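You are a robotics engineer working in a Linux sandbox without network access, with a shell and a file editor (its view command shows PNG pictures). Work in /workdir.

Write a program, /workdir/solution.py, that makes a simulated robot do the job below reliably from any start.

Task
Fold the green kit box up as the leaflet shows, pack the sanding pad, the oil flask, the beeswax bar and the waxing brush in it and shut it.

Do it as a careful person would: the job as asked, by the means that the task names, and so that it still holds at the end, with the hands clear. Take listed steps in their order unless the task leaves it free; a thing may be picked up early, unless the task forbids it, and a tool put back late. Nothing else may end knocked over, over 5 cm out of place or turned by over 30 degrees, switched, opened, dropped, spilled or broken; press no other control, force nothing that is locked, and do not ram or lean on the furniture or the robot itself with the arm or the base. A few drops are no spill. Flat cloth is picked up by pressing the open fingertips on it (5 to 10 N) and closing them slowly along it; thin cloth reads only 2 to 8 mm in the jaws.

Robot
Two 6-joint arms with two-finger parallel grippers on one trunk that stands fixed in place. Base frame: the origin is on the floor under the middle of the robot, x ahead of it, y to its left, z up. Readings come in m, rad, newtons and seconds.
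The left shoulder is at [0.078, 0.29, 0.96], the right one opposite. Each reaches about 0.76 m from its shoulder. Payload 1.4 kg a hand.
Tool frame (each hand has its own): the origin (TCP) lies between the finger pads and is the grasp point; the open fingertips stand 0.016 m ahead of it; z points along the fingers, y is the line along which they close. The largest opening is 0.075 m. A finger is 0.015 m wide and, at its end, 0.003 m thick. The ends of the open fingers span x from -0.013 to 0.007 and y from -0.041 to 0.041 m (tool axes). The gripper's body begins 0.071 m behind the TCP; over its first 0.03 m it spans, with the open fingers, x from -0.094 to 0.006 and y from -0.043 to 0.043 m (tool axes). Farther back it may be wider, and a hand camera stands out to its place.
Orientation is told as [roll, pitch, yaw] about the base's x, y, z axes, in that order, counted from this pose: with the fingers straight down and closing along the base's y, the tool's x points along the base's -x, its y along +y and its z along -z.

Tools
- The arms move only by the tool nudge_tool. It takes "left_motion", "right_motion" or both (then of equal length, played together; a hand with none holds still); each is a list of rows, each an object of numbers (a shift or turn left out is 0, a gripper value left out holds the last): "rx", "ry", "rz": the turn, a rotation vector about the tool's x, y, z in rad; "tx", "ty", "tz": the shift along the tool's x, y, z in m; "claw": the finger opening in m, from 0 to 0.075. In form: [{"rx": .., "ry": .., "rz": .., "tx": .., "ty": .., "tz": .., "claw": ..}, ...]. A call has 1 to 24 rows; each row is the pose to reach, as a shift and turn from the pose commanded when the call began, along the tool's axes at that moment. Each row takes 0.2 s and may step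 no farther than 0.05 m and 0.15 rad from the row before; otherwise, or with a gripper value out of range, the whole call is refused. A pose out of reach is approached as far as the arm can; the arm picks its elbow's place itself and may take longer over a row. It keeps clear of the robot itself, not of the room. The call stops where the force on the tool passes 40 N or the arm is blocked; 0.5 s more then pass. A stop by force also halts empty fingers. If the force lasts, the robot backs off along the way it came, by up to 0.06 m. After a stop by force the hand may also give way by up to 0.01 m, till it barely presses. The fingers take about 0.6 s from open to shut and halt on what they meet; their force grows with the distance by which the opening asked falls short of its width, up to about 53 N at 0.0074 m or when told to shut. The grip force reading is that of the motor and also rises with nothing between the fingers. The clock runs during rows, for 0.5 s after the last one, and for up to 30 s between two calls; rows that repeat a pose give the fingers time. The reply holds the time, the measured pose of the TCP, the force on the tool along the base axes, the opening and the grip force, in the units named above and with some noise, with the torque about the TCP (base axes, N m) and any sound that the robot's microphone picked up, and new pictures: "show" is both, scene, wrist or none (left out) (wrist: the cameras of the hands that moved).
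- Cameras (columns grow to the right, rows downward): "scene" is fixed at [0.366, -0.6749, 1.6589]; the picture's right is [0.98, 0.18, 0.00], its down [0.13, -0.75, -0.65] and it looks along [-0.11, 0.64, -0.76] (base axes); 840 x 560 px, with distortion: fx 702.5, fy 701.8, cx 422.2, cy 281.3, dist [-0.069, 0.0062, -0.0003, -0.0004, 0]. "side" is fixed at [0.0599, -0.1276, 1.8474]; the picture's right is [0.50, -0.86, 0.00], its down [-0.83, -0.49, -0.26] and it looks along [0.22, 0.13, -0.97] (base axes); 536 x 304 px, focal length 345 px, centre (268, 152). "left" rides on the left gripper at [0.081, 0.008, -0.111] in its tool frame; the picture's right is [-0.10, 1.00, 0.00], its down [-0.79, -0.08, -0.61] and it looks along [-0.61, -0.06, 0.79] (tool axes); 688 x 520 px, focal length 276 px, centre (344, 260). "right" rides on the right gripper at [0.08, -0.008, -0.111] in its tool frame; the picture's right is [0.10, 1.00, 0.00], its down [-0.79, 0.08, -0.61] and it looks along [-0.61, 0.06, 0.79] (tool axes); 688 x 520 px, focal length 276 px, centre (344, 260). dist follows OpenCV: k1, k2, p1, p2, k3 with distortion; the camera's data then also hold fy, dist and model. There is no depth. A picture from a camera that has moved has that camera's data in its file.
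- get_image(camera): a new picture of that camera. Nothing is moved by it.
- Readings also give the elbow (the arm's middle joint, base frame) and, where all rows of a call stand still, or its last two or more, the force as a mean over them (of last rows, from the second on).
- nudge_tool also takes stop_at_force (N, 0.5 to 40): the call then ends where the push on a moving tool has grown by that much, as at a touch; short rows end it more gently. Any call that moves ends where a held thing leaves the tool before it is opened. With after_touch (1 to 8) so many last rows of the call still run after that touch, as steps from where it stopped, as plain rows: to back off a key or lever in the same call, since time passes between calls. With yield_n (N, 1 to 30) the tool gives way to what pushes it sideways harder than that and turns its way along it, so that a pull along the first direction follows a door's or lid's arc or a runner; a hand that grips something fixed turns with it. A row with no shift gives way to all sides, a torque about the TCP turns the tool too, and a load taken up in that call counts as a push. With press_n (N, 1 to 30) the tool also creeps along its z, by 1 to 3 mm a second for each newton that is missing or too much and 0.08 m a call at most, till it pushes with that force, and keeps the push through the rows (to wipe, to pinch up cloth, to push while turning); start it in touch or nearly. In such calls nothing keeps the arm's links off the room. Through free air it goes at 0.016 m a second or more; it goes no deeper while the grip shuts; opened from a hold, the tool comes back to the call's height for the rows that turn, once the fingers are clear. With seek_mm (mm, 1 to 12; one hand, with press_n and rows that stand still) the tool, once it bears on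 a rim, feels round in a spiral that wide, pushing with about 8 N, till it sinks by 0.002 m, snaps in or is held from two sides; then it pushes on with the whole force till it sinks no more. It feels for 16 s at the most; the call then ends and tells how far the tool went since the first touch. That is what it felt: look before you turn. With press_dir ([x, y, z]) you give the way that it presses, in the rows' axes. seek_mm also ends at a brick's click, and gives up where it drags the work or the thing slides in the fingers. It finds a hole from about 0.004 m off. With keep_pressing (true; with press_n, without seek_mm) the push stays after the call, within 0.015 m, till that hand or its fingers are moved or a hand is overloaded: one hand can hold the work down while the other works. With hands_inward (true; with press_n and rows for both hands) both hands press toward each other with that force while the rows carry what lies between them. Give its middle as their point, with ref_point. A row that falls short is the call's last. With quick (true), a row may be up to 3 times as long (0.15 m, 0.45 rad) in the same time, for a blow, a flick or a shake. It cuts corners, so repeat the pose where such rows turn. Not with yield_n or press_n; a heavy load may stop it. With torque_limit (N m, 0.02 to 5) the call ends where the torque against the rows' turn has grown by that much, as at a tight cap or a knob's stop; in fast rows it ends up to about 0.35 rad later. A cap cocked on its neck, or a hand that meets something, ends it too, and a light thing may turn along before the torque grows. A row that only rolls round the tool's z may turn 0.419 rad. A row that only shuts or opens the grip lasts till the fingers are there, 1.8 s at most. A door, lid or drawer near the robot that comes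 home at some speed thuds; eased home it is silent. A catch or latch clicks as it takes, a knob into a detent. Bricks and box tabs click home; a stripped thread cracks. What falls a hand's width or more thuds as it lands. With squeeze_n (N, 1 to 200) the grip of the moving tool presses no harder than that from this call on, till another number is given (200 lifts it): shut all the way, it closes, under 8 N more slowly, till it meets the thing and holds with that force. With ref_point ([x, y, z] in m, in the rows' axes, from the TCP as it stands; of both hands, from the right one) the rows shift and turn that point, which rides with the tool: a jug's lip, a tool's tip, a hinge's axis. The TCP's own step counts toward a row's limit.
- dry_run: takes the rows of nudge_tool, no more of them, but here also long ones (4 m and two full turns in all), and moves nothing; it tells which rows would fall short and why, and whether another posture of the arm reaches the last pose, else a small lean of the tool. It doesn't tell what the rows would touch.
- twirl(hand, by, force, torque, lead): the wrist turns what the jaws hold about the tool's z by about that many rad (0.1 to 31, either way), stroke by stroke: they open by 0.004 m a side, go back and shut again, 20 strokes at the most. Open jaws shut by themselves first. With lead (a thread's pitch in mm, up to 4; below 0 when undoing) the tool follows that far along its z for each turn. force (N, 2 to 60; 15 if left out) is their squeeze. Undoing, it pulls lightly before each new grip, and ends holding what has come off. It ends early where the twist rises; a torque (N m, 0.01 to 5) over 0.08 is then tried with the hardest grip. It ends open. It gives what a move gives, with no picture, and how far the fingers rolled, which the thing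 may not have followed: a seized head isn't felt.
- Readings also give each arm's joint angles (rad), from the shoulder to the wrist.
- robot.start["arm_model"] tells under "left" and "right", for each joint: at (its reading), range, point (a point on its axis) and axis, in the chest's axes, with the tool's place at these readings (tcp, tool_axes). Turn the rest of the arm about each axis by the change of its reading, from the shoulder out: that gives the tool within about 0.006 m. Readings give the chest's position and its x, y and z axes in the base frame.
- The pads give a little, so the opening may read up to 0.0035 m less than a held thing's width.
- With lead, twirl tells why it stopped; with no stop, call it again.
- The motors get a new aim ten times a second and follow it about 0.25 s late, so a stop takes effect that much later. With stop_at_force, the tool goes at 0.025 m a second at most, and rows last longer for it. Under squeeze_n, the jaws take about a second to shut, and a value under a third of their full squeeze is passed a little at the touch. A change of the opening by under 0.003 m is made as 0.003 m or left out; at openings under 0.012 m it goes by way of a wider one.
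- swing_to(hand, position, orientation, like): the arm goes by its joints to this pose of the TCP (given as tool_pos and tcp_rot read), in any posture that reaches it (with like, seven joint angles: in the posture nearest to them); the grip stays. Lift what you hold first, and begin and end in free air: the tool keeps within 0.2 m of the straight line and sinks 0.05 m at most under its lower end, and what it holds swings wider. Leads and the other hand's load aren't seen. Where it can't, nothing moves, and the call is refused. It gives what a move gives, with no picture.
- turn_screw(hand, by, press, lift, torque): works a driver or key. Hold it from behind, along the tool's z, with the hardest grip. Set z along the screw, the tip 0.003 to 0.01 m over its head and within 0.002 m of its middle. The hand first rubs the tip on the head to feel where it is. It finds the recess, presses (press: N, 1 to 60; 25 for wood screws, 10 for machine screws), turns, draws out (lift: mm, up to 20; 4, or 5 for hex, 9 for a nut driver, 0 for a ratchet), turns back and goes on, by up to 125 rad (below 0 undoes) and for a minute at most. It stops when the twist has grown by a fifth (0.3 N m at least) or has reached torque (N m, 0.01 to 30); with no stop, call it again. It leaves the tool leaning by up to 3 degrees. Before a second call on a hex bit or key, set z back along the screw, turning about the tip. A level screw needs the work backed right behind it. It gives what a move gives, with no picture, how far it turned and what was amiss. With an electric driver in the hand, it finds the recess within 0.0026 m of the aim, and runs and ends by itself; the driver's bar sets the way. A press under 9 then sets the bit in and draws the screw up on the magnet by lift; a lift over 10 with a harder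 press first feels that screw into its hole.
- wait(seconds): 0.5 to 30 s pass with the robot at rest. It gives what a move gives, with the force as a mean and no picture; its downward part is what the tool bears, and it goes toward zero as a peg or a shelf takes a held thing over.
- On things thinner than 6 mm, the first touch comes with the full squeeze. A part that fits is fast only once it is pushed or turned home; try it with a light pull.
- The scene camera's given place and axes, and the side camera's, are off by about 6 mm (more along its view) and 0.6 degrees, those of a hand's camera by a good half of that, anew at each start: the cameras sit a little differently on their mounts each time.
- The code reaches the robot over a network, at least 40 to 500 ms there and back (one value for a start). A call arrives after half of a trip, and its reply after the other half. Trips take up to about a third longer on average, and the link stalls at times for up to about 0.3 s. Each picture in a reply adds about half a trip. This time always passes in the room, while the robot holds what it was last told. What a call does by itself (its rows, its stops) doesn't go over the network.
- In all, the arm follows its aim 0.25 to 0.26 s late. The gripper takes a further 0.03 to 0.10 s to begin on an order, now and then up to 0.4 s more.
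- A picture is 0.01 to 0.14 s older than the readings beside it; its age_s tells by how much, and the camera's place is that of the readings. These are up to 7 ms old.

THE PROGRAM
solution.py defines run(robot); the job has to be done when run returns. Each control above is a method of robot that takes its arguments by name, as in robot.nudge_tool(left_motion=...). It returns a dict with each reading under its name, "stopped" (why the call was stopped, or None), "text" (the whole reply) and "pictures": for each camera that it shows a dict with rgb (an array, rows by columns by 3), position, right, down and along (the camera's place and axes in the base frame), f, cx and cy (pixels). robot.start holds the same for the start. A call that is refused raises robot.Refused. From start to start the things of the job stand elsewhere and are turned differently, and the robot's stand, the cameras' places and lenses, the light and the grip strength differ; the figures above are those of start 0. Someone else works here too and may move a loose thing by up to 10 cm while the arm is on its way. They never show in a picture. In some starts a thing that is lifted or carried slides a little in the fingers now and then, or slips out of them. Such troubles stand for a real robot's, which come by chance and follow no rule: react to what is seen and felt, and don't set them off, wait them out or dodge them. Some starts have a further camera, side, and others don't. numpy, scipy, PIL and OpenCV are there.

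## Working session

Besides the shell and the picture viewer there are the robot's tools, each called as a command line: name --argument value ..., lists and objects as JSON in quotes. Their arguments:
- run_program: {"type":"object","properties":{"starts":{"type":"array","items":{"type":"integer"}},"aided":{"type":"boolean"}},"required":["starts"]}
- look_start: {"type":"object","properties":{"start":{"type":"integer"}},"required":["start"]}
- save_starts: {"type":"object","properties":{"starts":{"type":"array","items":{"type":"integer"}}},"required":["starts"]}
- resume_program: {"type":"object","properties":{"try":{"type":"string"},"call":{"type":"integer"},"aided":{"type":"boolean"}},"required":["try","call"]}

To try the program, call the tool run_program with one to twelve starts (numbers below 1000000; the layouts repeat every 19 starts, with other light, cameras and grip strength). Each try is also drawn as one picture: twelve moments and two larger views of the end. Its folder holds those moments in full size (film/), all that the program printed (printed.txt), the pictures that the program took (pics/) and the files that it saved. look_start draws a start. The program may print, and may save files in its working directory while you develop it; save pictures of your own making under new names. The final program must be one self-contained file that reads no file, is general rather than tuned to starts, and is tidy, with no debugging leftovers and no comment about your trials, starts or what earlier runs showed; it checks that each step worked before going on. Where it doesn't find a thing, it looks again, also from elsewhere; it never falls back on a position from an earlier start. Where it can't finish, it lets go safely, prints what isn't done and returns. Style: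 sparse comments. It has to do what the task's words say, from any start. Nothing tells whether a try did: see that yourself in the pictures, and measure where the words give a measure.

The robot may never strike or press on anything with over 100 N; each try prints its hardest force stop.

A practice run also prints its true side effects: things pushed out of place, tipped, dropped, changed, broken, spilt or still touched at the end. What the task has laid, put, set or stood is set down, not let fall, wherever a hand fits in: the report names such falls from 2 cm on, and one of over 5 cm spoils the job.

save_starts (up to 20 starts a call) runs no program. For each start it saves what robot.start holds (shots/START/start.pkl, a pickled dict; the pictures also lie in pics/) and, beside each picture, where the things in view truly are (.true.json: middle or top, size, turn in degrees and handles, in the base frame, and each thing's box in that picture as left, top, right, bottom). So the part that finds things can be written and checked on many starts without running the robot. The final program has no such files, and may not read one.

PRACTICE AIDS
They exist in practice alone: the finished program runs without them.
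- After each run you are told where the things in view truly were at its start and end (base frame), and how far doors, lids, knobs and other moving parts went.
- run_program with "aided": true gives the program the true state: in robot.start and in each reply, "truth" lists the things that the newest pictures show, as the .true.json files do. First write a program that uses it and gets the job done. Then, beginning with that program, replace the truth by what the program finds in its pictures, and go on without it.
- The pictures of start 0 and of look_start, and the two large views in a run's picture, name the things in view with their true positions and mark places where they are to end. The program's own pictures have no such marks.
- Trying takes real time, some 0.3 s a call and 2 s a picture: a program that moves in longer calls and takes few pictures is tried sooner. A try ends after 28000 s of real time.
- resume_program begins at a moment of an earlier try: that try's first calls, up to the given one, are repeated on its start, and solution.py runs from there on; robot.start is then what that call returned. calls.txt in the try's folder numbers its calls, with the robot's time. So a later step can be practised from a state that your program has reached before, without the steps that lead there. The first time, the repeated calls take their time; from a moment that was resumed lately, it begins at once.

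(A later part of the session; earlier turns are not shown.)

run_program --starts '[19,20,21,23,25,26,27,29,30,35,36,37]' --aided true

```text
start 19: the program ran to its end; ended at 1277 s after 846 calls; force stops 0; side effects: sanding pad was let fall 2 cm into its place; picture: runs/045_start19/film.png
truly, at the start (base frame, m): green kit box middle [0.372, 0.185, 0.741], turned 178.0 degrees; sanding pad middle [0.345, -0.188, 0.749], turned 46.0 degrees; green kit box inside top [0.372, 0.183, 0.743], turned 178.0 degrees; oil flask middle [0.447, -0.19, 0.749], turned -93.0 degrees; beeswax bar middle [0.565, -0.154, 0.749], turned -83.0 degrees; waxing brush middle [0.233, -0.119, 0.749], turned 127.0 degrees; green kit box back wall middle [0.369, 0.084, 0.741], turned to -0.0 degrees (shut 90.0, open 0.0); green kit box right back ear middle [0.251, 0.089, 0.741], turned to 0.0 degrees (shut 90.0, open 0.0); green kit box right side middle [0.254, 0.189, 0.741], turned to -0.0 degrees (shut 90.0, open 0.0); green kit box lid middle [0.366, -0.011, 0.741], turned to 0.0 degrees (shut 90.0, open 0.0); green kit box right lid wing middle [0.258, -0.011, 0.741], turned to 0.0 degrees (shut 90.0, open 0.0); green kit box lid flap middle [0.362, -0.102, 0.741], turned to 0.0 degrees (shut 90.0, open 0.0); green kit box left back ear middle [0.487, 0.081, 0.741], turned to 0.0 degrees (shut 90.0, open 0.0); green kit box left side middle [0.49, 0.181, 0.741], turned to -0.0 degrees (shut 90.0, open 0.0); green kit box front wall middle [0.376, 0.286, 0.741], turned to -0.0 degrees (shut 90.0, open 0.0); green kit box right front ear middle [0.258, 0.289, 0.741], turned to -0.0 degrees (shut 90.0, open 0.0)
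truly, at the end (base frame, m): green kit box middle [0.389, 0.388, 0.741], turned 175.0 degrees; sanding pad middle [0.352, 0.133, 0.749], turned 0.0 degrees; green kit box inside top [0.389, 0.387, 0.743], turned 175.0 degrees; oil flask middle [0.418, 0.395, 0.752], turned 173.0 degrees; beeswax bar middle [0.342, 0.353, 0.752], turned 176.0 degrees; waxing brush middle [0.345, 0.411, 0.752], turned -5.0 degrees; green kit box left back ear middle [0.445, 0.308, 0.769], turned to 81.4 degrees (shut 90.0, open 0.0); green kit box left side middle [0.48, 0.38, 0.768], turned to 89.0 degrees (shut 90.0, open 0.0); green kit box wall top middle [0.395, 0.459, 0.795], turned to 86.0 degrees (shut 90.0, open 0.0); green kit box left lid wing middle [0.459, 0.185, 0.775], turned to 85.8 degrees (shut 90.0, open 0.0); green kit box back wall middle [0.38, 0.288, 0.745], turned to 6.7 degrees (shut 90.0, open 0.0); green kit box inner wall middle [0.395, 0.455, 0.769], turned to 93.2 degrees (shut 90.0, open 0.0); green kit box front wall middle [0.396, 0.462, 0.768], turned to 89.5 degrees (shut 90.0, open 0.0); green kit box right back ear middle [0.32, 0.32, 0.769], turned to 83.0 degrees (shut 90.0, open 0.0); green kit box lid middle [0.371, 0.194, 0.755], turned to -0.5 degrees (shut 90.0, open 0.0); green kit box right side middle [0.297, 0.397, 0.768], turned to 89.0 degrees (shut 90.0, open 0.0)
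truly, parts that move: green kit box back wall turns from 90 (shut) to 0 (open) degrees: -0 at the start, -0.9 to 75.4 on the way, 6.7 at the end; green kit box right back ear turns from 90 (shut) to 0 (open) degrees: 0 at the start, -12.9 to 162.9 on the way, 83 at the end; green kit box right side turns from 90 (shut) to 0 (open) degrees: -0 at the start, -0 to 141.1 on the way, 89 at the end; green kit box lid turns from 90 (shut) to 0 (open) degrees: 0 at the start, -0.5 to 15.1 on the way, -0.5 at the end; green kit box right lid wing turns from 90 (shut) to 0 (open) degrees: 0 at the start, 0 to 162.6 on the way, 87.2 at the end; green kit box lid flap turns from 90 (shut) to 0 (open) degrees: 0 at the start, -5.8 to 108.7 on the way, 46.4 at the end; green kit box left back ear turns from 90 (shut) to 0 (open) degrees: 0 at the start, -24.2 to 158.9 on the way, 81.4 at the end; green kit box left side turns from 90 (shut) to 0 (open) degrees: -0 at the start, -0 to 145.3 on the way, 89 at the end
TROUBLE could not find the sanding pad

start 20: the program ran to its end; ended at 1551 s after 912 calls; force stops 0; side effects: none; picture: runs/045_start20/film.png
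truly, at the start (base frame, m): green kit box middle [0.389, 0.067, 0.741], turned -161.0 degrees; sanding pad middle [0.278, -0.318, 0.749], turned -23.0 degrees; green kit box inside top [0.389, 0.065, 0.743], turned -161.0 degrees; oil flask middle [0.539, -0.292, 0.749], turned -16.0 degrees; beeswax bar middle [0.702, -0.311, 0.749], turned 175.0 degrees; waxing brush middle [0.277, -0.243, 0.749], turned -13.0 degrees; green kit box right side middle [0.277, 0.029, 0.741], turned to -0.0 degrees (shut 90.0, open 0.0); green kit box right back ear middle [0.309, -0.066, 0.741], turned to 0.0 degrees (shut 90.0, open 0.0); green kit box right lid wing middle [0.351, -0.156, 0.741], turned to 0.0 degrees (shut 90.0, open 0.0); green kit box right front ear middle [0.245, 0.124, 0.741], turned to -0.0 degrees (shut 90.0, open 0.0); green kit box back wall middle [0.421, -0.029, 0.741], turned to -0.0 degrees (shut 90.0, open 0.0); green kit box front wall middle [0.356, 0.162, 0.741], turned to -0.0 degrees (shut 90.0, open 0.0); green kit box lid flap middle [0.48, -0.205, 0.741], turned to 0.0 degrees (shut 90.0, open 0.0); green kit box wall top middle [0.347, 0.191, 0.741], turned to -0.0 degrees (shut 90.0, open 0.0); green kit box lid middle [0.451, -0.119, 0.741], turned to 0.0 degrees (shut 90.0, open 0.0); green kit box inner wall middle [0.337, 0.219, 0.741], turned to -0.0 degrees (shut 90.0, open 0.0)
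truly, at the end (base frame, m): green kit box middle [0.275, 0.172, 0.741], turned -157.0 degrees; sanding pad middle [0.355, -0.035, 0.754], turned 32.0 degrees; green kit box inside top [0.275, 0.171, 0.743], turned -157.0 degrees; oil flask middle [0.264, 0.136, 0.752], turned 20.0 degrees; beeswax bar middle [0.747, -0.341, 0.749], turned -177.0 degrees; waxing brush middle [0.247, 0.186, 0.752], turned 19.0 degrees; green kit box lid middle [0.35, -0.009, 0.743], turned to -2.6 degrees (shut 90.0, open 0.0); green kit box right lid wing middle [0.27, -0.046, 0.763], turned to 88.6 degrees (shut 90.0, open 0.0); green kit box lid flap middle [0.382, -0.085, 0.76], turned to 52.7 degrees (shut 90.0, open 0.0); green kit box left lid wing middle [0.432, 0.021, 0.763], turned to 89.7 degrees (shut 90.0, open 0.0); green kit box back wall middle [0.313, 0.079, 0.743], turned to 2.3 degrees (shut 90.0, open 0.0); green kit box right back ear middle [0.245, 0.08, 0.769], turned to 83.7 degrees (shut 90.0, open 0.0); green kit box left back ear middle [0.365, 0.123, 0.769], turned to 70.9 degrees (shut 90.0, open 0.0); green kit box right side middle [0.19, 0.137, 0.768], turned to 88.9 degrees (shut 90.0, open 0.0); green kit box left side middle [0.36, 0.207, 0.768], turned to 88.9 degrees (shut 90.0, open 0.0); green kit box wall top middle [0.247, 0.238, 0.795], turned to 84.9 degrees (shut 90.0, open 0.0)
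truly, parts that move: green kit box right side turns from 90 (shut) to 0 (open) degrees: -0 at the start, -0 to 142.7 on the way, 88.9 at the end; green kit box right back ear turns from 90 (shut) to 0 (open) degrees: 0 at the start, -17.2 to 162.2 on the way, 83.7 at the end; green kit box right lid wing turns from 90 (shut) to 0 (open) degrees: 0 at the start, 0 to 163.9 on the way, 88.6 at the end; green kit box right front ear turns from 90 (shut) to 0 (open) degrees: -0 at the start, -17.2 to 161.8 on the way, 89.6 at the end; green kit box back wall turns from 90 (shut) to 0 (open) degrees: -0 at the start, -2.1 to 84.2 on the way, 2.3 at the end; green kit box front wall turns from 90 (shut) to 0 (open) degrees: -0 at the start, -0.1 to 90.6 on the way, 89.5 at the end; green kit box lid flap turns from 90 (shut) to 0 (open) degrees: 0 at the start, 0 to 101.8 on the way, 52.7 at the end; green kit box wall top turns from 90 (shut) to 0 (open) degrees: -0 at the start, -0 to 89 on the way, 84.9 at the end
TROUBLE could not pack the sanding pad, the beeswax bar

start 21: the program ran to its end; ended at 1089 s after 694 calls; force stops 1, the hardest at 40 N; side effects: care box lid is still touched; care box flap is still touched; kit brush is still touched; care box left dust is still touched; picture: runs/045_start21/film.png
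truly, at the start (base frame, m): green kit box middle [0.373, 0.142, 0.741], turned 163.0 degrees; sanding pad middle [0.223, -0.193, 0.749], turned -21.0 degrees; green kit box inside top [0.372, 0.141, 0.743], turned 163.0 degrees; oil flask middle [0.319, -0.263, 0.749], turned -15.0 degrees; beeswax bar middle [0.652, -0.262, 0.749], turned -147.0 degrees; waxing brush middle [0.446, -0.191, 0.749], turned -17.0 degrees; green kit box back wall middle [0.343, 0.046, 0.741], turned to -0.0 degrees (shut 90.0, open 0.0); green kit box right back ear middle [0.231, 0.081, 0.741], turned to 0.0 degrees (shut 90.0, open 0.0); green kit box right side middle [0.26, 0.177, 0.741], turned to -0.0 degrees (shut 90.0, open 0.0); green kit box lid middle [0.315, -0.045, 0.741], turned to 0.0 degrees (shut 90.0, open 0.0); green kit box right lid wing middle [0.212, -0.017, 0.741], turned to 0.0 degrees (shut 90.0, open 0.0); green kit box left back ear middle [0.456, 0.012, 0.741], turned to 0.0 degrees (shut 90.0, open 0.0); green kit box left side middle [0.486, 0.108, 0.741], turned to -0.0 degrees (shut 90.0, open 0.0); green kit box front wall middle [0.402, 0.239, 0.741], turned to -0.0 degrees (shut 90.0, open 0.0); green kit box lid flap middle [0.288, -0.132, 0.741], turned to 0.0 degrees (shut 90.0, open 0.0); green kit box left lid wing middle [0.417, -0.08, 0.741], turned to 0.0 degrees (shut 90.0, open 0.0)
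truly, at the end (base frame, m): green kit box middle [0.365, 0.367, 0.772], turned 149.0 degrees; sanding pad middle [0.223, -0.193, 0.749], turned -21.0 degrees; green kit box inside top [0.365, 0.365, 0.774], turned 149.0 degrees; oil flask middle [0.319, -0.263, 0.749], turned -15.0 degrees; beeswax bar middle [0.652, -0.262, 0.749], turned -147.0 degrees; waxing brush middle [0.303, 0.101, 0.793], turned -3.0 degrees; green kit box left lid wing middle [0.337, 0.152, 0.766], turned to 97.4 degrees (shut 90.0, open 0.0); green kit box lid flap middle [0.242, 0.147, 0.795], turned to 124.1 degrees (shut 90.0, open 0.0); green kit box lid middle [0.265, 0.198, 0.775], turned to 2.7 degrees (shut 90.0, open 0.0); green kit box right side middle [0.299, 0.407, 0.829], turned to 88.9 degrees (shut 90.0, open 0.0); green kit box right front ear middle [0.359, 0.453, 0.819], turned to 89.6 degrees (shut 90.0, open 0.0); green kit box wall top middle [0.417, 0.418, 0.823], turned to 83.2 degrees (shut 90.0, open 0.0); green kit box right back ear middle [0.284, 0.329, 0.819], turned to 83.5 degrees (shut 90.0, open 0.0); green kit box inner wall middle [0.408, 0.419, 0.799], turned to 95.9 degrees (shut 90.0, open 0.0); green kit box front wall middle [0.411, 0.426, 0.798], turned to 89.5 degrees (shut 90.0, open 0.0); green kit box right lid wing middle [0.199, 0.235, 0.824], turned to 89.5 degrees (shut 90.0, open 0.0)
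truly, parts that move: green kit box back wall turns from 90 (shut) to 0 (open) degrees: -0 at the start, -1.3 to 82.2 on the way, -0.1 at the end; green kit box right back ear turns from 90 (shut) to 0 (open) degrees: 0 at the start, -18.7 to 162.4 on the way, 83.5 at the end; green kit box right side turns from 90 (shut) to 0 (open) degrees: -0 at the start, -0 to 143.3 on the way, 88.9 at the end; green kit box lid turns from 90 (shut) to 0 (open) degrees: 0 at the start, -0.9 to 40.4 on the way, 2.7 at the end; green kit box right lid wing turns from 90 (shut) to 0 (open) degrees: 0 at the start, 0 to 165.9 on the way, 89.5 at the end; green kit box left back ear turns from 90 (shut) to 0 (open) degrees: 0 at the start, -28 to 158.4 on the way, 81.6 at the end; green kit box left side turns from 90 (shut) to 0 (open) degrees: -0 at the start, -0 to 147.1 on the way, 88.9 at the end; green kit box front wall turns from 90 (shut) to 0 (open) degrees: -0 at the start, -0.1 to 90.5 on the way, 89.5 at the end
TROUBLE could not set the waxing brush down

start 23: the program ran to its end; ended at 863 s after 524 calls; force stops 3, the hardest at 49 N; side effects: none; picture: runs/045_start23/film.png
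truly, at the start (base frame, m): green kit box middle [0.442, 0.198, 0.741], turned -167.0 degrees; sanding pad middle [0.433, -0.169, 0.749], turned -91.0 degrees; green kit box inside top [0.442, 0.196, 0.743], turned -167.0 degrees; oil flask middle [0.363, -0.162, 0.749], turned 93.0 degrees; beeswax bar middle [0.303, -0.041, 0.749], turned 80.0 degrees; waxing brush middle [0.542, -0.179, 0.749], turned -126.0 degrees; green kit box right side middle [0.327, 0.171, 0.741], turned to -0.0 degrees (shut 90.0, open 0.0); green kit box right back ear middle [0.35, 0.074, 0.741], turned to 0.0 degrees (shut 90.0, open 0.0); green kit box right front ear middle [0.304, 0.269, 0.741], turned to -0.0 degrees (shut 90.0, open 0.0); green kit box back wall middle [0.465, 0.1, 0.741], turned to -0.0 degrees (shut 90.0, open 0.0); green kit box front wall middle [0.419, 0.296, 0.741], turned to -0.0 degrees (shut 90.0, open 0.0); green kit box right lid wing middle [0.383, -0.021, 0.741], turned to 0.0 degrees (shut 90.0, open 0.0); green kit box wall top middle [0.412, 0.325, 0.741], turned to -0.0 degrees (shut 90.0, open 0.0); green kit box inner wall middle [0.406, 0.354, 0.741], turned to -0.0 degrees (shut 90.0, open 0.0); green kit box lid middle [0.487, 0.007, 0.741], turned to 0.0 degrees (shut 90.0, open 0.0); green kit box left side middle [0.557, 0.225, 0.741], turned to -0.0 degrees (shut 90.0, open 0.0)
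truly, at the end (base frame, m): green kit box middle [0.454, 0.196, 0.741], turned -174.0 degrees; sanding pad middle [0.433, -0.169, 0.749], turned -91.0 degrees; green kit box inside top [0.455, 0.194, 0.743], turned -174.0 degrees; oil flask middle [0.363, -0.162, 0.749], turned 93.0 degrees; beeswax bar middle [0.303, -0.041, 0.749], turned 80.0 degrees; waxing brush middle [0.542, -0.179, 0.749], turned -126.0 degrees; green kit box wall top middle [0.447, 0.266, 0.795], turned to 87.5 degrees (shut 90.0, open 0.0); green kit box right front ear middle [0.385, 0.259, 0.767], turned to 89.6 degrees (shut 90.0, open 0.0); green kit box front wall middle [0.446, 0.269, 0.768], turned to 89.5 degrees (shut 90.0, open 0.0); green kit box inner wall middle [0.447, 0.262, 0.769], turned to 91.7 degrees (shut 90.0, open 0.0); duster middle [0.427, 0.571, 0.759], its own corners [[0.402, 0.608, 0.741], [0.387, 0.519, 0.741], [0.458, 0.557, 0.741], [0.523, 0.607, 0.748]], 21% lying open; green kit box left front ear middle [0.508, 0.273, 0.767], turned to 89.6 degrees (shut 90.0, open 0.0); green kit box right side middle [0.364, 0.185, 0.768], turned to 91.4 degrees (shut 90.0, open 0.0); green kit box left side middle [0.545, 0.206, 0.768], turned to 91.4 degrees (shut 90.0, open 0.0); green kit box right back ear middle [0.401, 0.115, 0.767], turned to 82.7 degrees (shut 90.0, open 0.0); green kit box lid flap middle [0.487, -0.09, 0.742], turned to 0.2 degrees (shut 90.0, open 0.0)
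truly, parts that move: green kit box right side turns from 90 (shut) to 0 (open) degrees: -0 at the start, -0 to 149 on the way, 91.4 at the end; green kit box right back ear turns from 90 (shut) to 0 (open) degrees: 0 at the start, -34.8 to 160 on the way, 82.7 at the end; green kit box right front ear turns from 90 (shut) to 0 (open) degrees: -0 at the start, -34.8 to 160.3 on the way, 89.6 at the end; green kit box back wall turns from 90 (shut) to 0 (open) degrees: -0 at the start, -1.6 to 1 on the way, 0 at the end; green kit box front wall turns from 90 (shut) to 0 (open) degrees: -0 at the start, -0.1 to 90.7 on the way, 89.5 at the end; green kit box right lid wing turns from 90 (shut) to 0 (open) degrees: 0 at the start, 0 to 0.2 on the way, 0.2 at the end; green kit box wall top turns from 90 (shut) to 0 (open) degrees: -0 at the start, -0 to 88.8 on the way, 87.5 at the end; green kit box inner wall turns from 90 (shut) to 0 (open) degrees: -0 at the start, -0.1 to 124.9 on the way, 91.7 at the end
TROUBLE could not lift the left wing

start 25: the program ran to its end; ended at 1713 s after 1101 calls; force stops 2, the hardest at 40 N; side effects: none; picture: runs/045_start25/film.png
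truly, at the start (base frame, m): green kit box middle [0.44, 0.203, 0.741], turned 144.0 degrees; sanding pad middle [0.43, -0.247, 0.749], turned 2.0 degrees; green kit box inside top [0.439, 0.201, 0.743], turned 144.0 degrees; oil flask middle [0.571, -0.108, 0.749], turned -18.0 degrees; beeswax bar middle [0.403, -0.154, 0.749], turned -118.0 degrees; waxing brush middle [0.322, -0.165, 0.749], turned -4.0 degrees; green kit box right back ear middle [0.286, 0.19, 0.741], turned to 0.0 degrees (shut 90.0, open 0.0); green kit box back wall middle [0.382, 0.121, 0.741], turned to -0.0 degrees (shut 90.0, open 0.0); green kit box right lid wing middle [0.237, 0.103, 0.741], turned to 0.0 degrees (shut 90.0, open 0.0); green kit box lid middle [0.326, 0.043, 0.741], turned to -0.0 degrees (shut 90.0, open 0.0); green kit box right side middle [0.344, 0.272, 0.741], turned to 0.0 degrees (shut 90.0, open 0.0); green kit box lid flap middle [0.273, -0.031, 0.741], turned to 0.0 degrees (shut 90.0, open 0.0); green kit box left lid wing middle [0.411, -0.022, 0.741], turned to 0.0 degrees (shut 90.0, open 0.0); green kit box left back ear middle [0.478, 0.053, 0.741], turned to 0.0 degrees (shut 90.0, open 0.0); green kit box left side middle [0.536, 0.134, 0.741], turned to -0.0 degrees (shut 90.0, open 0.0); green kit box right front ear middle [0.403, 0.353, 0.741], turned to -0.0 degrees (shut 90.0, open 0.0)
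truly, at the end (base frame, m): green kit box middle [0.431, 0.302, 0.741], turned -166.0 degrees; green kit box wall top middle [0.413, 0.371, 0.795], turned to 86.2 degrees (shut 90.0, open 0.0); green kit box front wall middle [0.412, 0.374, 0.768], turned to 89.4 degrees (shut 90.0, open 0.0); green kit box inner wall middle [0.414, 0.367, 0.769], turned to 93.0 degrees (shut 90.0, open 0.0); green kit box right lid wing middle [0.346, 0.278, 0.797], turned to 88.9 degrees (shut 90.0, open 0.0); green kit box lid middle [0.433, 0.291, 0.815], turned to 76.3 degrees (shut 90.0, open 0.0); green kit box right side middle [0.342, 0.28, 0.768], turned to 89.6 degrees (shut 90.0, open 0.0); duster middle [0.427, 0.521, 0.759], its own corners [[0.402, 0.558, 0.741], [0.387, 0.469, 0.741], [0.458, 0.507, 0.741], [0.523, 0.557, 0.748]], 21% lying open; green kit box right back ear middle [0.387, 0.218, 0.768], turned to 89.4 degrees (shut 90.0, open 0.0); green kit box left side middle [0.52, 0.325, 0.768], turned to 89.0 degrees (shut 90.0, open 0.0); green kit box back wall middle [0.449, 0.228, 0.768], turned to 85.9 degrees (shut 90.0, open 0.0); tray middle [0.63, 0.52, 0.754], turned -90.0 degrees
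truly, parts that move: green kit box right back ear turns from 90 (shut) to 0 (open) degrees: 0 at the start, -27.6 to 163.1 on the way, 89.4 at the end; green kit box back wall turns from 90 (shut) to 0 (open) degrees: -0 at the start, -0.9 to 90.5 on the way, 85.9 at the end; green kit box right lid wing turns from 90 (shut) to 0 (open) degrees: 0 at the start, 0 to 167.7 on the way, 88.9 at the end; green kit box lid turns from 90 (shut) to 0 (open) degrees: -0 at the start, -0.9 to 78.5 on the way, 76.3 at the end; green kit box right side turns from 90 (shut) to 0 (open) degrees: 0 at the start, 0 to 146.8 on the way, 89.6 at the end; green kit box lid flap turns from 90 (shut) to 0 (open) degrees: 0 at the start, -9.3 to 102.1 on the way, 93.2 at the end; green kit box left lid wing turns from 90 (shut) to 0 (open) degrees: 0 at the start, 0 to 166 on the way, 87.8 at the end; green kit box left back ear turns from 90 (shut) to 0 (open) degrees: 0 at the start, -22.1 to 156.6 on the way, 89.3 at the end

start 26: the program ran to its end; ended at 853 s after 485 calls; force stops 1, the hardest at 40 N; side effects: care box inner is still touched; picture: runs/045_start26/film.png
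truly, at the start (base frame, m): green kit box middle [0.386, 0.179, 0.741], turned 151.0 degrees; sanding pad middle [0.377, -0.147, 0.749], turned 83.0 degrees; green kit box inside top [0.385, 0.178, 0.743], turned 151.0 degrees; oil flask middle [0.529, -0.164, 0.749], turned -71.0 degrees; beeswax bar middle [0.598, -0.224, 0.749], turned 81.0 degrees; waxing brush middle [0.298, -0.181, 0.749], turned 121.0 degrees; green kit box back wall middle [0.338, 0.091, 0.741], turned to -0.0 degrees (shut 90.0, open 0.0); green kit box right back ear middle [0.235, 0.149, 0.741], turned to 0.0 degrees (shut 90.0, open 0.0); green kit box right lid wing middle [0.196, 0.056, 0.741], turned to 0.0 degrees (shut 90.0, open 0.0); green kit box lid middle [0.291, 0.007, 0.741], turned to -0.0 degrees (shut 90.0, open 0.0); green kit box lid flap middle [0.247, -0.072, 0.741], turned to 0.0 degrees (shut 90.0, open 0.0); green kit box right side middle [0.283, 0.236, 0.741], turned to 0.0 degrees (shut 90.0, open 0.0); green kit box left lid wing middle [0.384, -0.047, 0.741], turned to 0.0 degrees (shut 90.0, open 0.0); green kit box left back ear middle [0.441, 0.035, 0.741], turned to 0.0 degrees (shut 90.0, open 0.0); green kit box left side middle [0.49, 0.122, 0.741], turned to -0.0 degrees (shut 90.0, open 0.0); green kit box front wall middle [0.435, 0.267, 0.741], turned to -0.0 degrees (shut 90.0, open 0.0)
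truly, at the end (base frame, m): green kit box middle [0.415, 0.217, 0.741], turned -176.0 degrees; sanding pad middle [0.401, -0.154, 0.749], turned 46.0 degrees; green kit box inside top [0.415, 0.215, 0.743], turned -176.0 degrees; oil flask middle [0.529, -0.164, 0.749], turned -71.0 degrees; beeswax bar middle [0.598, -0.224, 0.749], turned 81.0 degrees; waxing brush middle [0.298, -0.181, 0.749], turned 121.0 degrees; green kit box inner wall middle [0.409, 0.303, 0.804], turned to 73.4 degrees (shut 90.0, open 0.0); green kit box wall top middle [0.407, 0.324, 0.787], turned to 22.3 degrees (shut 90.0, open 0.0); green kit box right front ear middle [0.344, 0.286, 0.771], turned to 85.1 degrees (shut 90.0, open 0.0); green kit box front wall middle [0.408, 0.307, 0.763], turned to 52.6 degrees (shut 90.0, open 0.0); green kit box right side middle [0.32, 0.21, 0.768], turned to 83.6 degrees (shut 90.0, open 0.0); green kit box left front ear middle [0.476, 0.295, 0.772], turned to 84.6 degrees (shut 90.0, open 0.0); green kit box left side middle [0.51, 0.224, 0.768], turned to 80.7 degrees (shut 90.0, open 0.0); green kit box right back ear middle [0.322, 0.111, 0.767], turned to -10.1 degrees (shut 90.0, open 0.0); green kit box back wall middle [0.422, 0.117, 0.742], turned to 0.2 degrees (shut 90.0, open 0.0); green kit box left back ear middle [0.518, 0.124, 0.768], turned to -0.5 degrees (shut 90.0, open 0.0)
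truly, parts that move: green kit box back wall turns from 90 (shut) to 0 (open) degrees: -0 at the start, -0.6 to 0.8 on the way, 0.2 at the end; green kit box right back ear turns from 90 (shut) to 0 (open) degrees: 0 at the start, -27.3 to 0.1 on the way, -10.1 at the end; green kit box right lid wing turns from 90 (shut) to 0 (open) degrees: 0 at the start, 0 to 0.5 on the way, 0.4 at the end; green kit box lid turns from 90 (shut) to 0 (open) degrees: -0 at the start, -0.4 to 1.9 on the way, -0.2 at the end; green kit box lid flap turns from 90 (shut) to 0 (open) degrees: 0 at the start, 0 to 0.1 on the way, 0.1 at the end; green kit box right side turns from 90 (shut) to 0 (open) degrees: 0 at the start, 0 to 146.5 on the way, 83.6 at the end; green kit box left lid wing turns from 90 (shut) to 0 (open) degrees: 0 at the start, 0 to 0.1 on the way, 0.1 at the end; green kit box left back ear turns from 90 (shut) to 0 (open) degrees: 0 at the start, -11.6 to 0.1 on the way, -0.5 at the end
TROUBLE could not fold the front wall

start 27: the program ran to its end; ended at 1882 s after 1036 calls; force stops 0; side effects: none; picture: runs/045_start27/film.png
truly, at the start (base frame, m): green kit box middle [0.351, 0.25, 0.741], turned 162.0 degrees; sanding pad middle [0.255, -0.12, 0.749], turned -44.0 degrees; green kit box inside top [0.35, 0.248, 0.743], turned 162.0 degrees; oil flask middle [0.434, -0.17, 0.749], turned -100.0 degrees; beeswax bar middle [0.344, -0.137, 0.749], turned 62.0 degrees; waxing brush middle [0.531, -0.189, 0.749], turned -47.0 degrees; green kit box back wall middle [0.319, 0.154, 0.741], turned to -0.0 degrees (shut 90.0, open 0.0); green kit box left back ear middle [0.432, 0.118, 0.741], turned to 0.0 degrees (shut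 90.0, open 0.0); green kit box left side middle [0.463, 0.213, 0.741], turned to -0.0 degrees (shut 90.0, open 0.0); green kit box lid middle [0.29, 0.063, 0.741], turned to 0.0 degrees (shut 90.0, open 0.0); green kit box right back ear middle [0.207, 0.191, 0.741], turned to 0.0 degrees (shut 90.0, open 0.0); green kit box right side middle [0.238, 0.286, 0.741], turned to -0.0 degrees (shut 90.0, open 0.0); green kit box left lid wing middle [0.391, 0.027, 0.741], turned to 0.0 degrees (shut 90.0, open 0.0); green kit box front wall middle [0.382, 0.345, 0.741], turned to -0.0 degrees (shut 90.0, open 0.0); green kit box right lid wing middle [0.187, 0.093, 0.741], turned to 0.0 degrees (shut 90.0, open 0.0); green kit box left front ear middle [0.494, 0.308, 0.741], turned to -0.0 degrees (shut 90.0, open 0.0)
truly, at the end (base frame, m): green kit box middle [0.352, 0.3, 0.741], turned 178.0 degrees; sanding pad middle [0.31, 0.321, 0.752], turned -2.0 degrees; green kit box inside top [0.352, 0.298, 0.743], turned 178.0 degrees; oil flask middle [0.434, -0.17, 0.749], turned -100.0 degrees; beeswax bar middle [0.34, -0.136, 0.749], turned 66.0 degrees; waxing brush middle [0.307, 0.277, 0.752], turned -2.0 degrees; green kit box wall top middle [0.355, 0.371, 0.795], turned to 85.8 degrees (shut 90.0, open 0.0); green kit box right front ear middle [0.292, 0.373, 0.768], turned to 89.6 degrees (shut 90.0, open 0.0); green kit box front wall middle [0.355, 0.374, 0.768], turned to 89.5 degrees (shut 90.0, open 0.0); green kit box inner wall middle [0.355, 0.367, 0.769], turned to 93.4 degrees (shut 90.0, open 0.0); green kit box right side middle [0.261, 0.303, 0.768], turned to 89.4 degrees (shut 90.0, open 0.0); green kit box lid flap middle [0.343, 0.028,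 0.799], turned to 49.9 degrees (shut 90.0, open 0.0); green kit box left side middle [0.444, 0.297, 0.768], turned to 89.8 degrees (shut 90.0, open 0.0); duster middle [0.327, 0.571, 0.759], its own corners [[0.302, 0.608, 0.741], [0.287, 0.519, 0.741], [0.358, 0.557, 0.741], [0.423, 0.607, 0.748]], 21% lying open; green kit box right back ear middle [0.286, 0.224, 0.768], turned to 75.7 degrees (shut 90.0, open 0.0); green kit box left back ear middle [0.412, 0.223, 0.768], turned to 81.4 degrees (shut 90.0, open 0.0)
truly, parts that move: green kit box back wall turns from 90 (shut) to 0 (open) degrees: -0 at the start, -0.8 to 83 on the way, 11.7 at the end; green kit box left back ear turns from 90 (shut) to 0 (open) degrees: 0 at the start, -30 to 157.2 on the way, 81.4 at the end; green kit box left side turns from 90 (shut) to 0 (open) degrees: -0 at the start, -0 to 147.6 on the way, 89.8 at the end; green kit box lid turns from 90 (shut) to 0 (open) degrees: 0 at the start, -2.1 to 11.3 on the way, -0.2 at the end; green kit box right back ear turns from 90 (shut) to 0 (open) degrees: 0 at the start, -6.3 to 161.4 on the way, 75.7 at the end; green kit box right side turns from 90 (shut) to 0 (open) degrees: -0 at the start, -0 to 137.4 on the way, 89.4 at the end; green kit box left lid wing turns from 90 (shut) to 0 (open) degrees: 0 at the start, 0 to 170.3 on the way, 92.7 at the end; green kit box front wall turns from 90 (shut) to 0 (open) degrees: -0 at the start, -0.1 to 90.9 on the way, 89.5 at the end
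TROUBLE could not pack the oil flask, the beeswax bar

start 29: the program ran to its end; ended at 1284 s after 869 calls; force stops 3, the hardest at 40 N; side effects: none; picture: runs/045_start29/film.png
truly, at the start (base frame, m): green kit box middle [0.452, 0.103, 0.741], turned 163.0 degrees; sanding pad middle [0.745, -0.289, 0.749], turned 90.0 degrees; green kit box inside top [0.452, 0.102, 0.743], turned 163.0 degrees; oil flask middle [0.515, -0.231, 0.749], turned 73.0 degrees; beeswax bar middle [0.407, -0.293, 0.749], turned -66.0 degrees; waxing brush middle [0.59, -0.304, 0.749], turned 106.0 degrees; green kit box lid flap middle [0.366, -0.171, 0.741], turned to 0.0 degrees (shut 90.0, open 0.0); green kit box right back ear middle [0.31, 0.043, 0.741], turned to 0.0 degrees (shut 90.0, open 0.0); green kit box lid middle [0.393, -0.084, 0.741], turned to 0.0 degrees (shut 90.0, open 0.0); green kit box right lid wing middle [0.29, -0.055, 0.741], turned to 0.0 degrees (shut 90.0, open 0.0); green kit box right side middle [0.34, 0.139, 0.741], turned to -0.0 degrees (shut 90.0, open 0.0); green kit box left lid wing middle [0.495, -0.119, 0.741], turned to 0.0 degrees (shut 90.0, open 0.0); green kit box back wall middle [0.422, 0.007, 0.741], turned to -0.0 degrees (shut 90.0, open 0.0); green kit box right front ear middle [0.37, 0.234, 0.741], turned to -0.0 degrees (shut 90.0, open 0.0); green kit box left back ear middle [0.535, -0.027, 0.741], turned to 0.0 degrees (shut 90.0, open 0.0); green kit box front wall middle [0.483, 0.2, 0.741], turned to -0.0 degrees (shut 90.0, open 0.0)
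truly, at the end (base frame, m): green kit box middle [0.409, 0.124, 0.741], turned -179.0 degrees; sanding pad middle [0.747, -0.293, 0.749], turned 92.0 degrees; green kit box inside top [0.409, 0.122, 0.743], turned -179.0 degrees; oil flask middle [0.364, 0.147, 0.752], turned 0.0 degrees; beeswax bar middle [0.368, 0.092, 0.752], turned 1.0 degrees; waxing brush middle [0.442, 0.147, 0.752], turned -178.0 degrees; duster middle [0.427, 0.421, 0.759], its own corners [[0.402, 0.458, 0.741], [0.387, 0.369, 0.741], [0.458, 0.407, 0.741], [0.523, 0.457, 0.748]], 21% lying open; leaflet middle [0.707, -0.048, 0.873], turned -76.0 degrees; green kit box wall top middle [0.408, 0.195, 0.795], turned to 85.9 degrees (shut 90.0, open 0.0); green kit box right front ear middle [0.345, 0.194, 0.769], turned to 89.6 degrees (shut 90.0, open 0.0); green kit box left lid wing middle [0.498, -0.067, 0.789], turned to 92.0 degrees (shut 90.0, open 0.0); green kit box front wall middle [0.408, 0.198, 0.768], turned to 89.5 degrees (shut 90.0, open 0.0); green kit box inner wall middle [0.408, 0.191, 0.769], turned to 93.3 degrees (shut 90.0, open 0.0); green kit box lid flap middle [0.413, -0.144, 0.804], turned to 58.6 degrees (shut 90.0, open 0.0); green kit box right side middle [0.317, 0.123, 0.768], turned to 89.0 degrees (shut 90.0, open 0.0); green kit box lid middle [0.412, -0.069, 0.769], turned to -0.9 degrees (shut 90.0, open 0.0)
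truly, parts that move: green kit box lid flap turns from 90 (shut) to 0 (open) degrees: 0 at the start, 0 to 110.7 on the way, 58.6 at the end; green kit box right back ear turns from 90 (shut) to 0 (open) degrees: 0 at the start, -28.4 to 163.5 on the way, 86 at the end; green kit box lid turns from 90 (shut) to 0 (open) degrees: 0 at the start, -2.1 to 11.8 on the way, -0.9 at the end; green kit box right lid wing turns from 90 (shut) to 0 (open) degrees: 0 at the start, 0 to 167.1 on the way, 90.2 at the end; green kit box right side turns from 90 (shut) to 0 (open) degrees: -0 at the start, -0 to 147.2 on the way, 89 at the end; green kit box left lid wing turns from 90 (shut) to 0 (open) degrees: 0 at the start, 0 to 172 on the way, 92 at the end; green kit box back wall turns from 90 (shut) to 0 (open) degrees: -0 at the start, -1.2 to 81.5 on the way, 13.4 at the end; green kit box right front ear turns from 90 (shut) to 0 (open) degrees: -0 at the start, -28.4 to 159.2 on the way, 89.6 at the end
TROUBLE could not pack the sanding pad

start 30: the program ran to its end; ended at 1190 s after 645 calls; force stops 0; side effects: none; picture: runs/045_start30/film.png
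truly, at the start (base frame, m): green kit box middle [0.474, 0.137, 0.741], turned -172.0 degrees; sanding pad middle [0.452, -0.275, 0.749], turned -89.0 degrees; green kit box inside top [0.474, 0.135, 0.743], turned -172.0 degrees; oil flask middle [0.591, -0.242, 0.749], turned 171.0 degrees; beeswax bar middle [0.371, -0.284, 0.749], turned 18.0 degrees; waxing brush middle [0.362, -0.185, 0.749], turned -114.0 degrees; green kit box right back ear middle [0.371, 0.021, 0.741], turned to 0.0 degrees (shut 90.0, open 0.0); green kit box right side middle [0.357, 0.12, 0.741], turned to -0.0 degrees (shut 90.0, open 0.0); green kit box right lid wing middle [0.396, -0.076, 0.741], turned to 0.0 degrees (shut 90.0, open 0.0); green kit box right front ear middle [0.343, 0.22, 0.741], turned to -0.0 degrees (shut 90.0, open 0.0); green kit box back wall middle [0.488, 0.037, 0.741], turned to -0.0 degrees (shut 90.0, open 0.0); green kit box lid middle [0.501, -0.057, 0.741], turned to 0.0 degrees (shut 90.0, open 0.0); green kit box lid flap middle [0.514, -0.147, 0.741], turned to 0.0 degrees (shut 90.0, open 0.0); green kit box front wall middle [0.46, 0.237, 0.741], turned to -0.0 degrees (shut 90.0, open 0.0); green kit box wall top middle [0.456, 0.266, 0.741], turned to -0.0 degrees (shut 90.0, open 0.0); green kit box inner wall middle [0.452, 0.295, 0.741], turned to -0.0 degrees (shut 90.0, open 0.0)
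truly, at the end (base frame, m): green kit box middle [0.383, 0.056, 0.781], turned -167.0 degrees; sanding pad middle [0.452, -0.275, 0.749], turned -89.0 degrees; oil flask middle [0.591, -0.242, 0.749], turned 171.0 degrees; beeswax bar middle [0.371, -0.284, 0.749], turned 18.0 degrees; waxing brush middle [0.372, -0.245, 0.749], turned -152.0 degrees; green kit box front wall middle [0.372, 0.104, 0.843], turned to 89.5 degrees (shut 90.0, open 0.0); green kit box wall top middle [0.376, 0.087, 0.864], turned to 86.0 degrees (shut 90.0, open 0.0); green kit box inner wall middle [0.374, 0.098, 0.84], turned to 93.2 degrees (shut 90.0, open 0.0); green kit box right front ear middle [0.312, 0.087, 0.841], turned to 89.6 degrees (shut 90.0, open 0.0); green kit box left side middle [0.476, 0.063, 0.803], turned to 89.2 degrees (shut 90.0, open 0.0); green kit box right side middle [0.297, 0.022, 0.803], turned to 89.0 degrees (shut 90.0, open 0.0); green kit box left back ear middle [0.461, -0.004, 0.765], turned to 84.3 degrees (shut 90.0, open 0.0); green kit box lid flap middle [0.443, -0.204, 0.759], turned to 54.0 degrees (shut 90.0, open 0.0); green kit box right lid wing middle [0.341, -0.147, 0.762], turned to 92.2 degrees (shut 90.0, open 0.0); green kit box back wall middle [0.403, -0.031, 0.742], turned to 32.2 degrees (shut 90.0, open 0.0); green kit box right back ear middle [0.339, -0.032, 0.765], turned to 85.1 degrees (shut 90.0, open 0.0)
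truly, parts that move: green kit box right back ear turns from 90 (shut) to 0 (open) degrees: 0 at the start, -28.9 to 163.7 on the way, 85.1 at the end; green kit box right side turns from 90 (shut) to 0 (open) degrees: -0 at the start, -0 to 147.4 on the way, 89 at the end; green kit box right lid wing turns from 90 (shut) to 0 (open) degrees: 0 at the start, 0 to 168.3 on the way, 92.2 at the end; green kit box right front ear turns from 90 (shut) to 0 (open) degrees: -0 at the start, -28.9 to 160.6 on the way, 89.6 at the end; green kit box back wall turns from 90 (shut) to 0 (open) degrees: -0 at the start, -1.2 to 77.3 on the way, 32.2 at the end; green kit box lid turns from 90 (shut) to 0 (open) degrees: 0 at the start, -1.5 to 0.9 on the way, -0.1 at the end; green kit box lid flap turns from 90 (shut) to 0 (open) degrees: 0 at the start, -6.2 to 101.3 on the way, 54 at the end; green kit box front wall turns from 90 (shut) to 0 (open) degrees: -0 at the start, -0.1 to 90.7 on the way, 89.5 at the end
TROUBLE the box is not to be seen

start 35: the program ran to its end; ended at 1246 s after 738 calls; force stops 1, the hardest at 40 N; side effects: none; picture: runs/045_start35/film.png
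truly, at the start (base frame, m): green kit box middle [0.344, 0.096, 0.741], turned 163.0 degrees; sanding pad middle [0.392, -0.228, 0.749], turned 89.0 degrees; green kit box inside top [0.344, 0.095, 0.743], turned 163.0 degrees; oil flask middle [0.488, -0.267, 0.749], turned -106.0 degrees; beeswax bar middle [0.492, -0.154, 0.749], turned 177.0 degrees; waxing brush middle [0.274, -0.25, 0.749], turned -110.0 degrees; green kit box back wall middle [0.315, 0.0, 0.741], turned to -0.0 degrees (shut 90.0, open 0.0); green kit box right back ear middle [0.202, 0.035, 0.741], turned to 0.0 degrees (shut 90.0, open 0.0); green kit box right side middle [0.231, 0.131, 0.741], turned to -0.0 degrees (shut 90.0, open 0.0); green kit box right lid wing middle [0.184, -0.063, 0.741], turned to 0.0 degrees (shut 90.0, open 0.0); green kit box lid middle [0.287, -0.091, 0.741], turned to -0.0 degrees (shut 90.0, open 0.0); green kit box right front ear middle [0.261, 0.226, 0.741], turned to -0.0 degrees (shut 90.0, open 0.0); green kit box front wall middle [0.374, 0.193, 0.741], turned to -0.0 degrees (shut 90.0, open 0.0); green kit box lid flap middle [0.261, -0.178, 0.741], turned to 0.0 degrees (shut 90.0, open 0.0); green kit box left back ear middle [0.428, -0.034, 0.741], turned to 0.0 degrees (shut 90.0, open 0.0); green kit box left side middle [0.457, 0.062, 0.741], turned to -0.0 degrees (shut 90.0, open 0.0)
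truly, at the end (base frame, m): green kit box middle [0.385, 0.169, 0.741], turned 180.0 degrees; sanding pad middle [0.345, 0.19, 0.752], turned 0.0 degrees; green kit box inside top [0.385, 0.167, 0.743], turned 180.0 degrees; oil flask middle [0.408, 0.138, 0.752], turned 178.0 degrees; beeswax bar middle [0.341, 0.138, 0.752], turned 180.0 degrees; waxing brush middle [0.347, 0.136, 0.77], turned -180.0 degrees; green kit box wall top middle [0.385, 0.24, 0.795], turned to 83.6 degrees (shut 90.0, open 0.0); duster middle [0.377, 0.471, 0.759], its own corners [[0.352, 0.508, 0.741], [0.337, 0.419, 0.741], [0.408, 0.457, 0.741], [0.473, 0.507, 0.748]], 21% lying open; green kit box front wall middle [0.385, 0.244, 0.768], turned to 89.5 degrees (shut 90.0, open 0.0); tray middle [0.58, 0.47, 0.754], turned -90.0 degrees; green kit box left side middle [0.476, 0.169, 0.768], turned to 89.0 degrees (shut 90.0, open 0.0); green kit box lid flap middle [0.384, -0.099, 0.809], turned to 51.2 degrees (shut 90.0, open 0.0); green kit box right side middle [0.293, 0.169, 0.768], turned to 88.9 degrees (shut 90.0, open 0.0); green kit box left back ear middle [0.447, 0.094, 0.769], turned to 81.1 degrees (shut 90.0, open 0.0); green kit box right back ear middle [0.321, 0.092, 0.769], turned to 76.7 degrees (shut 90.0, open 0.0); green kit box back wall middle [0.384, 0.069, 0.748], turned to 14.6 degrees (shut 90.0, open 0.0)
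truly, parts that move: green kit box back wall turns from 90 (shut) to 0 (open) degrees: -0 at the start, -1.5 to 76.1 on the way, 14.6 at the end; green kit box right back ear turns from 90 (shut) to 0 (open) degrees: 0 at the start, -12.8 to 162 on the way, 76.7 at the end; green kit box right side turns from 90 (shut) to 0 (open) degrees: -0 at the start, -0 to 141.5 on the way, 88.9 at the end; green kit box right lid wing turns from 90 (shut) to 0 (open) degrees: 0 at the start, 0 to 166.2 on the way, 89.5 at the end; green kit box lid turns from 90 (shut) to 0 (open) degrees: -0 at the start, -2.2 to 11.5 on the way, -0.5 at the end; green kit box right front ear turns from 90 (shut) to 0 (open) degrees: -0 at the start, -12.9 to 162.4 on the way, 89.6 at the end; green kit box front wall turns from 90 (shut) to 0 (open) degrees: -0 at the start, -0.1 to 90.8 on the way, 89.5 at the end; green kit box lid flap turns from 90 (shut) to 0 (open) degrees: 0 at the start, 0 to 98.7 on the way, 51.2 at the end
TROUBLE could not find the beeswax bar

start 36: the program ran to its end; ended at 1406 s after 890 calls; force stops 1, the hardest at 40 N; side effects: none; picture: runs/045_start36/film.png
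truly, at the start (base frame, m): green kit box middle [0.462, 0.049, 0.741], turned -7.0 degrees; sanding pad middle [0.49, -0.223, 0.749], turned 42.0 degrees; green kit box inside top [0.462, 0.051, 0.743], turned -7.0 degrees; oil flask middle [0.62, -0.249, 0.749], turned 171.0 degrees; beeswax bar middle [0.394, -0.246, 0.749], turned -167.0 degrees; waxing brush middle [0.358, -0.162, 0.749], turned 48.0 degrees; green kit box left side middle [0.345, 0.063, 0.741], turned to -0.0 degrees (shut 90.0, open 0.0); green kit box left front ear middle [0.333, -0.036, 0.741], turned to -0.0 degrees (shut 90.0, open 0.0); green kit box left back ear middle [0.357, 0.163, 0.741], turned to 0.0 degrees (shut 90.0, open 0.0); green kit box front wall middle [0.45, -0.051, 0.741], turned to -0.0 degrees (shut 90.0, open 0.0); green kit box wall top middle [0.446, -0.081, 0.741], turned to -0.0 degrees (shut 90.0, open 0.0); green kit box inner wall middle [0.443, -0.11, 0.741], turned to -0.0 degrees (shut 90.0, open 0.0); green kit box back wall middle [0.474, 0.149, 0.741], turned to -0.0 degrees (shut 90.0, open 0.0); green kit box left lid wing middle [0.38, 0.26, 0.741], turned to 0.0 degrees (shut 90.0, open 0.0); green kit box lid middle [0.486, 0.244, 0.741], turned to 0.0 degrees (shut 90.0, open 0.0); green kit box right side middle [0.579, 0.035, 0.741], turned to -0.0 degrees (shut 90.0, open 0.0)
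truly, at the end (base frame, m): green kit box middle [0.43, -0.041, 0.741], turned 0.0 degrees; sanding pad middle [0.471, -0.064, 0.752], turned 0.0 degrees; green kit box inside top [0.43, -0.04, 0.743], turned 0.0 degrees; oil flask middle [0.469, -0.007, 0.752], turned 180.0 degrees; beeswax bar middle [0.389, -0.011, 0.752], turned -180.0 degrees; waxing brush middle [0.391, -0.064, 0.752], turned -1.0 degrees; duster middle [0.477, 0.521, 0.759], its own corners [[0.452, 0.558, 0.741], [0.437, 0.469, 0.741], [0.508, 0.507, 0.741], [0.573, 0.557, 0.748]], 21% lying open; green kit box wall top middle [0.43, -0.112, 0.795], turned to 85.2 degrees (shut 90.0, open 0.0); green kit box front wall middle [0.43, -0.116, 0.768], turned to 89.5 degrees (shut 90.0, open 0.0); green kit box inner wall middle [0.43, -0.109, 0.769], turned to 94.0 degrees (shut 90.0, open 0.0); green kit box lid flap middle [0.43, -0.104, 0.767], turned to 85.2 degrees (shut 90.0, open 0.0); green kit box left side middle [0.338, -0.041, 0.768], turned to 89.7 degrees (shut 90.0, open 0.0); green kit box left lid wing middle [0.343, -0.036, 0.771], turned to 89.8 degrees (shut 90.0, open 0.0); green kit box lid middle [0.43, -0.034, 0.792], turned to 94.5 degrees (shut 90.0, open 0.0); tray middle [0.68, 0.52, 0.754], turned -90.0 degrees; green kit box left back ear middle [0.368, 0.03, 0.768], turned to 89.7 degrees (shut 90.0, open 0.0)
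truly, parts that move: green kit box left side turns from 90 (shut) to 0 (open) degrees: -0 at the start, -0 to 147.4 on the way, 89.7 at the end; green kit box left front ear turns from 90 (shut) to 0 (open) degrees: -0 at the start, -28.7 to 161 on the way, 89.6 at the end; green kit box left back ear turns from 90 (shut) to 0 (open) degrees: 0 at the start, -28.6 to 162.1 on the way, 89.7 at the end; green kit box front wall turns from 90 (shut) to 0 (open) degrees: -0 at the start, -0.1 to 90.6 on the way, 89.5 at the end; green kit box wall top turns from 90 (shut) to 0 (open) degrees: -0 at the start, -0 to 88.9 on the way, 85.2 at the end; green kit box inner wall turns from 90 (shut) to 0 (open) degrees: -0 at the start, -0.2 to 123.6 on the way, 94 at the end; green kit box back wall turns from 90 (shut) to 0 (open) degrees: -0 at the start, -1.3 to 90.5 on the way, 87.8 at the end; green kit box left lid wing turns from 90 (shut) to 0 (open) degrees: 0 at the start, 0 to 167.5 on the way, 89.8 at the end

start 37: the program ran to its end; ended at 1463 s after 885 calls; force stops 1, the hardest at 40 N; side effects: care box flap is still touched; picture: runs/045_start37/film.png
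truly, at the start (base frame, m): green kit box middle [0.353, 0.135, 0.741], turned -164.0 degrees; sanding pad middle [0.382, -0.239, 0.749], turned 23.0 degrees; green kit box inside top [0.354, 0.134, 0.743], turned -164.0 degrees; oil flask middle [0.61, -0.293, 0.749], turned -24.0 degrees; beeswax bar middle [0.48, -0.213, 0.749], turned 20.0 degrees; waxing brush middle [0.276, -0.253, 0.749], turned -136.0 degrees; green kit box right back ear middle [0.268, 0.006, 0.742], turned to 0.0 degrees (shut 90.0, open 0.0); green kit box right side middle [0.24, 0.102, 0.741], turned to 0.0 degrees (shut 90.0, open 0.0); green kit box lid flap middle [0.435, -0.14, 0.741], turned to 0.0 degrees (shut 90.0, open 0.0); green kit box right lid wing middle [0.307, -0.086, 0.741], turned to 0.0 degrees (shut 90.0, open 0.0); green kit box back wall middle [0.382, 0.039, 0.741], turned to -0.0 degrees (shut 90.0, open 0.0); green kit box lid middle [0.409, -0.053, 0.741], turned to -0.0 degrees (shut 90.0, open 0.0); green kit box right front ear middle [0.212, 0.198, 0.741], turned to 0.0 degrees (shut 90.0, open 0.0); green kit box front wall middle [0.325, 0.232, 0.741], turned to -0.0 degrees (shut 90.0, open 0.0); green kit box left back ear middle [0.495, 0.073, 0.742], turned to 0.0 degrees (shut 90.0, open 0.0); green kit box wall top middle [0.316, 0.261, 0.741], turned to 0.0 degrees (shut 90.0, open 0.0)
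truly, at the end (base frame, m): green kit box middle [0.36, 0.239, 0.741], turned 178.0 degrees; sanding pad middle [0.32, 0.264, 0.752], turned 178.0 degrees; green kit box inside top [0.36, 0.237, 0.743], turned 178.0 degrees; oil flask middle [0.407, 0.262, 0.752], turned -8.0 degrees; beeswax bar middle [0.322, 0.213, 0.752], turned -6.0 degrees; waxing brush middle [0.398, 0.204, 0.752], turned 180.0 degrees; green kit box lid flap middle [0.354, 0.082, 0.901], turned to 69.5 degrees (shut 90.0, open 0.0); green kit box lid middle [0.354, 0.09, 0.822], turned to 51.2 degrees (shut 90.0, open 0.0); green kit box right lid wing middle [0.268, 0.111, 0.832], turned to 90.5 degrees (shut 90.0, open 0.0); green kit box left lid wing middle [0.442, 0.104, 0.832], turned to 88.8 degrees (shut 90.0, open 0.0); green kit box right back ear middle [0.294, 0.168, 0.769], turned to 83.8 degrees (shut 90.0, open 0.0); green kit box left back ear middle [0.42, 0.163, 0.769], turned to 84.8 degrees (shut 90.0, open 0.0); green kit box back wall middle [0.356, 0.14, 0.75], turned to 17.8 degrees (shut 90.0, open 0.0); green kit box right side middle [0.268, 0.243, 0.768], turned to 88.9 degrees (shut 90.0, open 0.0); green kit box left side middle [0.452, 0.236, 0.768], turned to 89.0 degrees (shut 90.0, open 0.0); green kit box wall top middle [0.363, 0.31, 0.795], turned to 84.6 degrees (shut 90.0, open 0.0)
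truly, parts that move: green kit box right back ear turns from 90 (shut) to 0 (open) degrees: 0 at the start, -20.3 to 162.1 on the way, 83.8 at the end; green kit box right side turns from 90 (shut) to 0 (open) degrees: 0 at the start, 0 to 144.2 on the way, 88.9 at the end; green kit box lid flap turns from 90 (shut) to 0 (open) degrees: 0 at the start, -9.8 to 129.4 on the way, 69.5 at the end; green kit box right lid wing turns from 90 (shut) to 0 (open) degrees: 0 at the start, 0 to 164.4 on the way, 90.5 at the end; green kit box back wall turns from 90 (shut) to 0 (open) degrees: -0 at the start, -0.7 to 84.1 on the way, 17.8 at the end; green kit box lid turns from 90 (shut) to 0 (open) degrees: -0 at the start, -1.1 to 98.6 on the way, 51.2 at the end; green kit box right front ear turns from 90 (shut) to 0 (open) degrees: 0 at the start, -20.4 to 160 on the way, 89.6 at the end; green kit box front wall turns from 90 (shut) to 0 (open) degrees: -0 at the start, -0.1 to 90.6 on the way, 89.5 at the end
TROUBLE could not shut the lid
```

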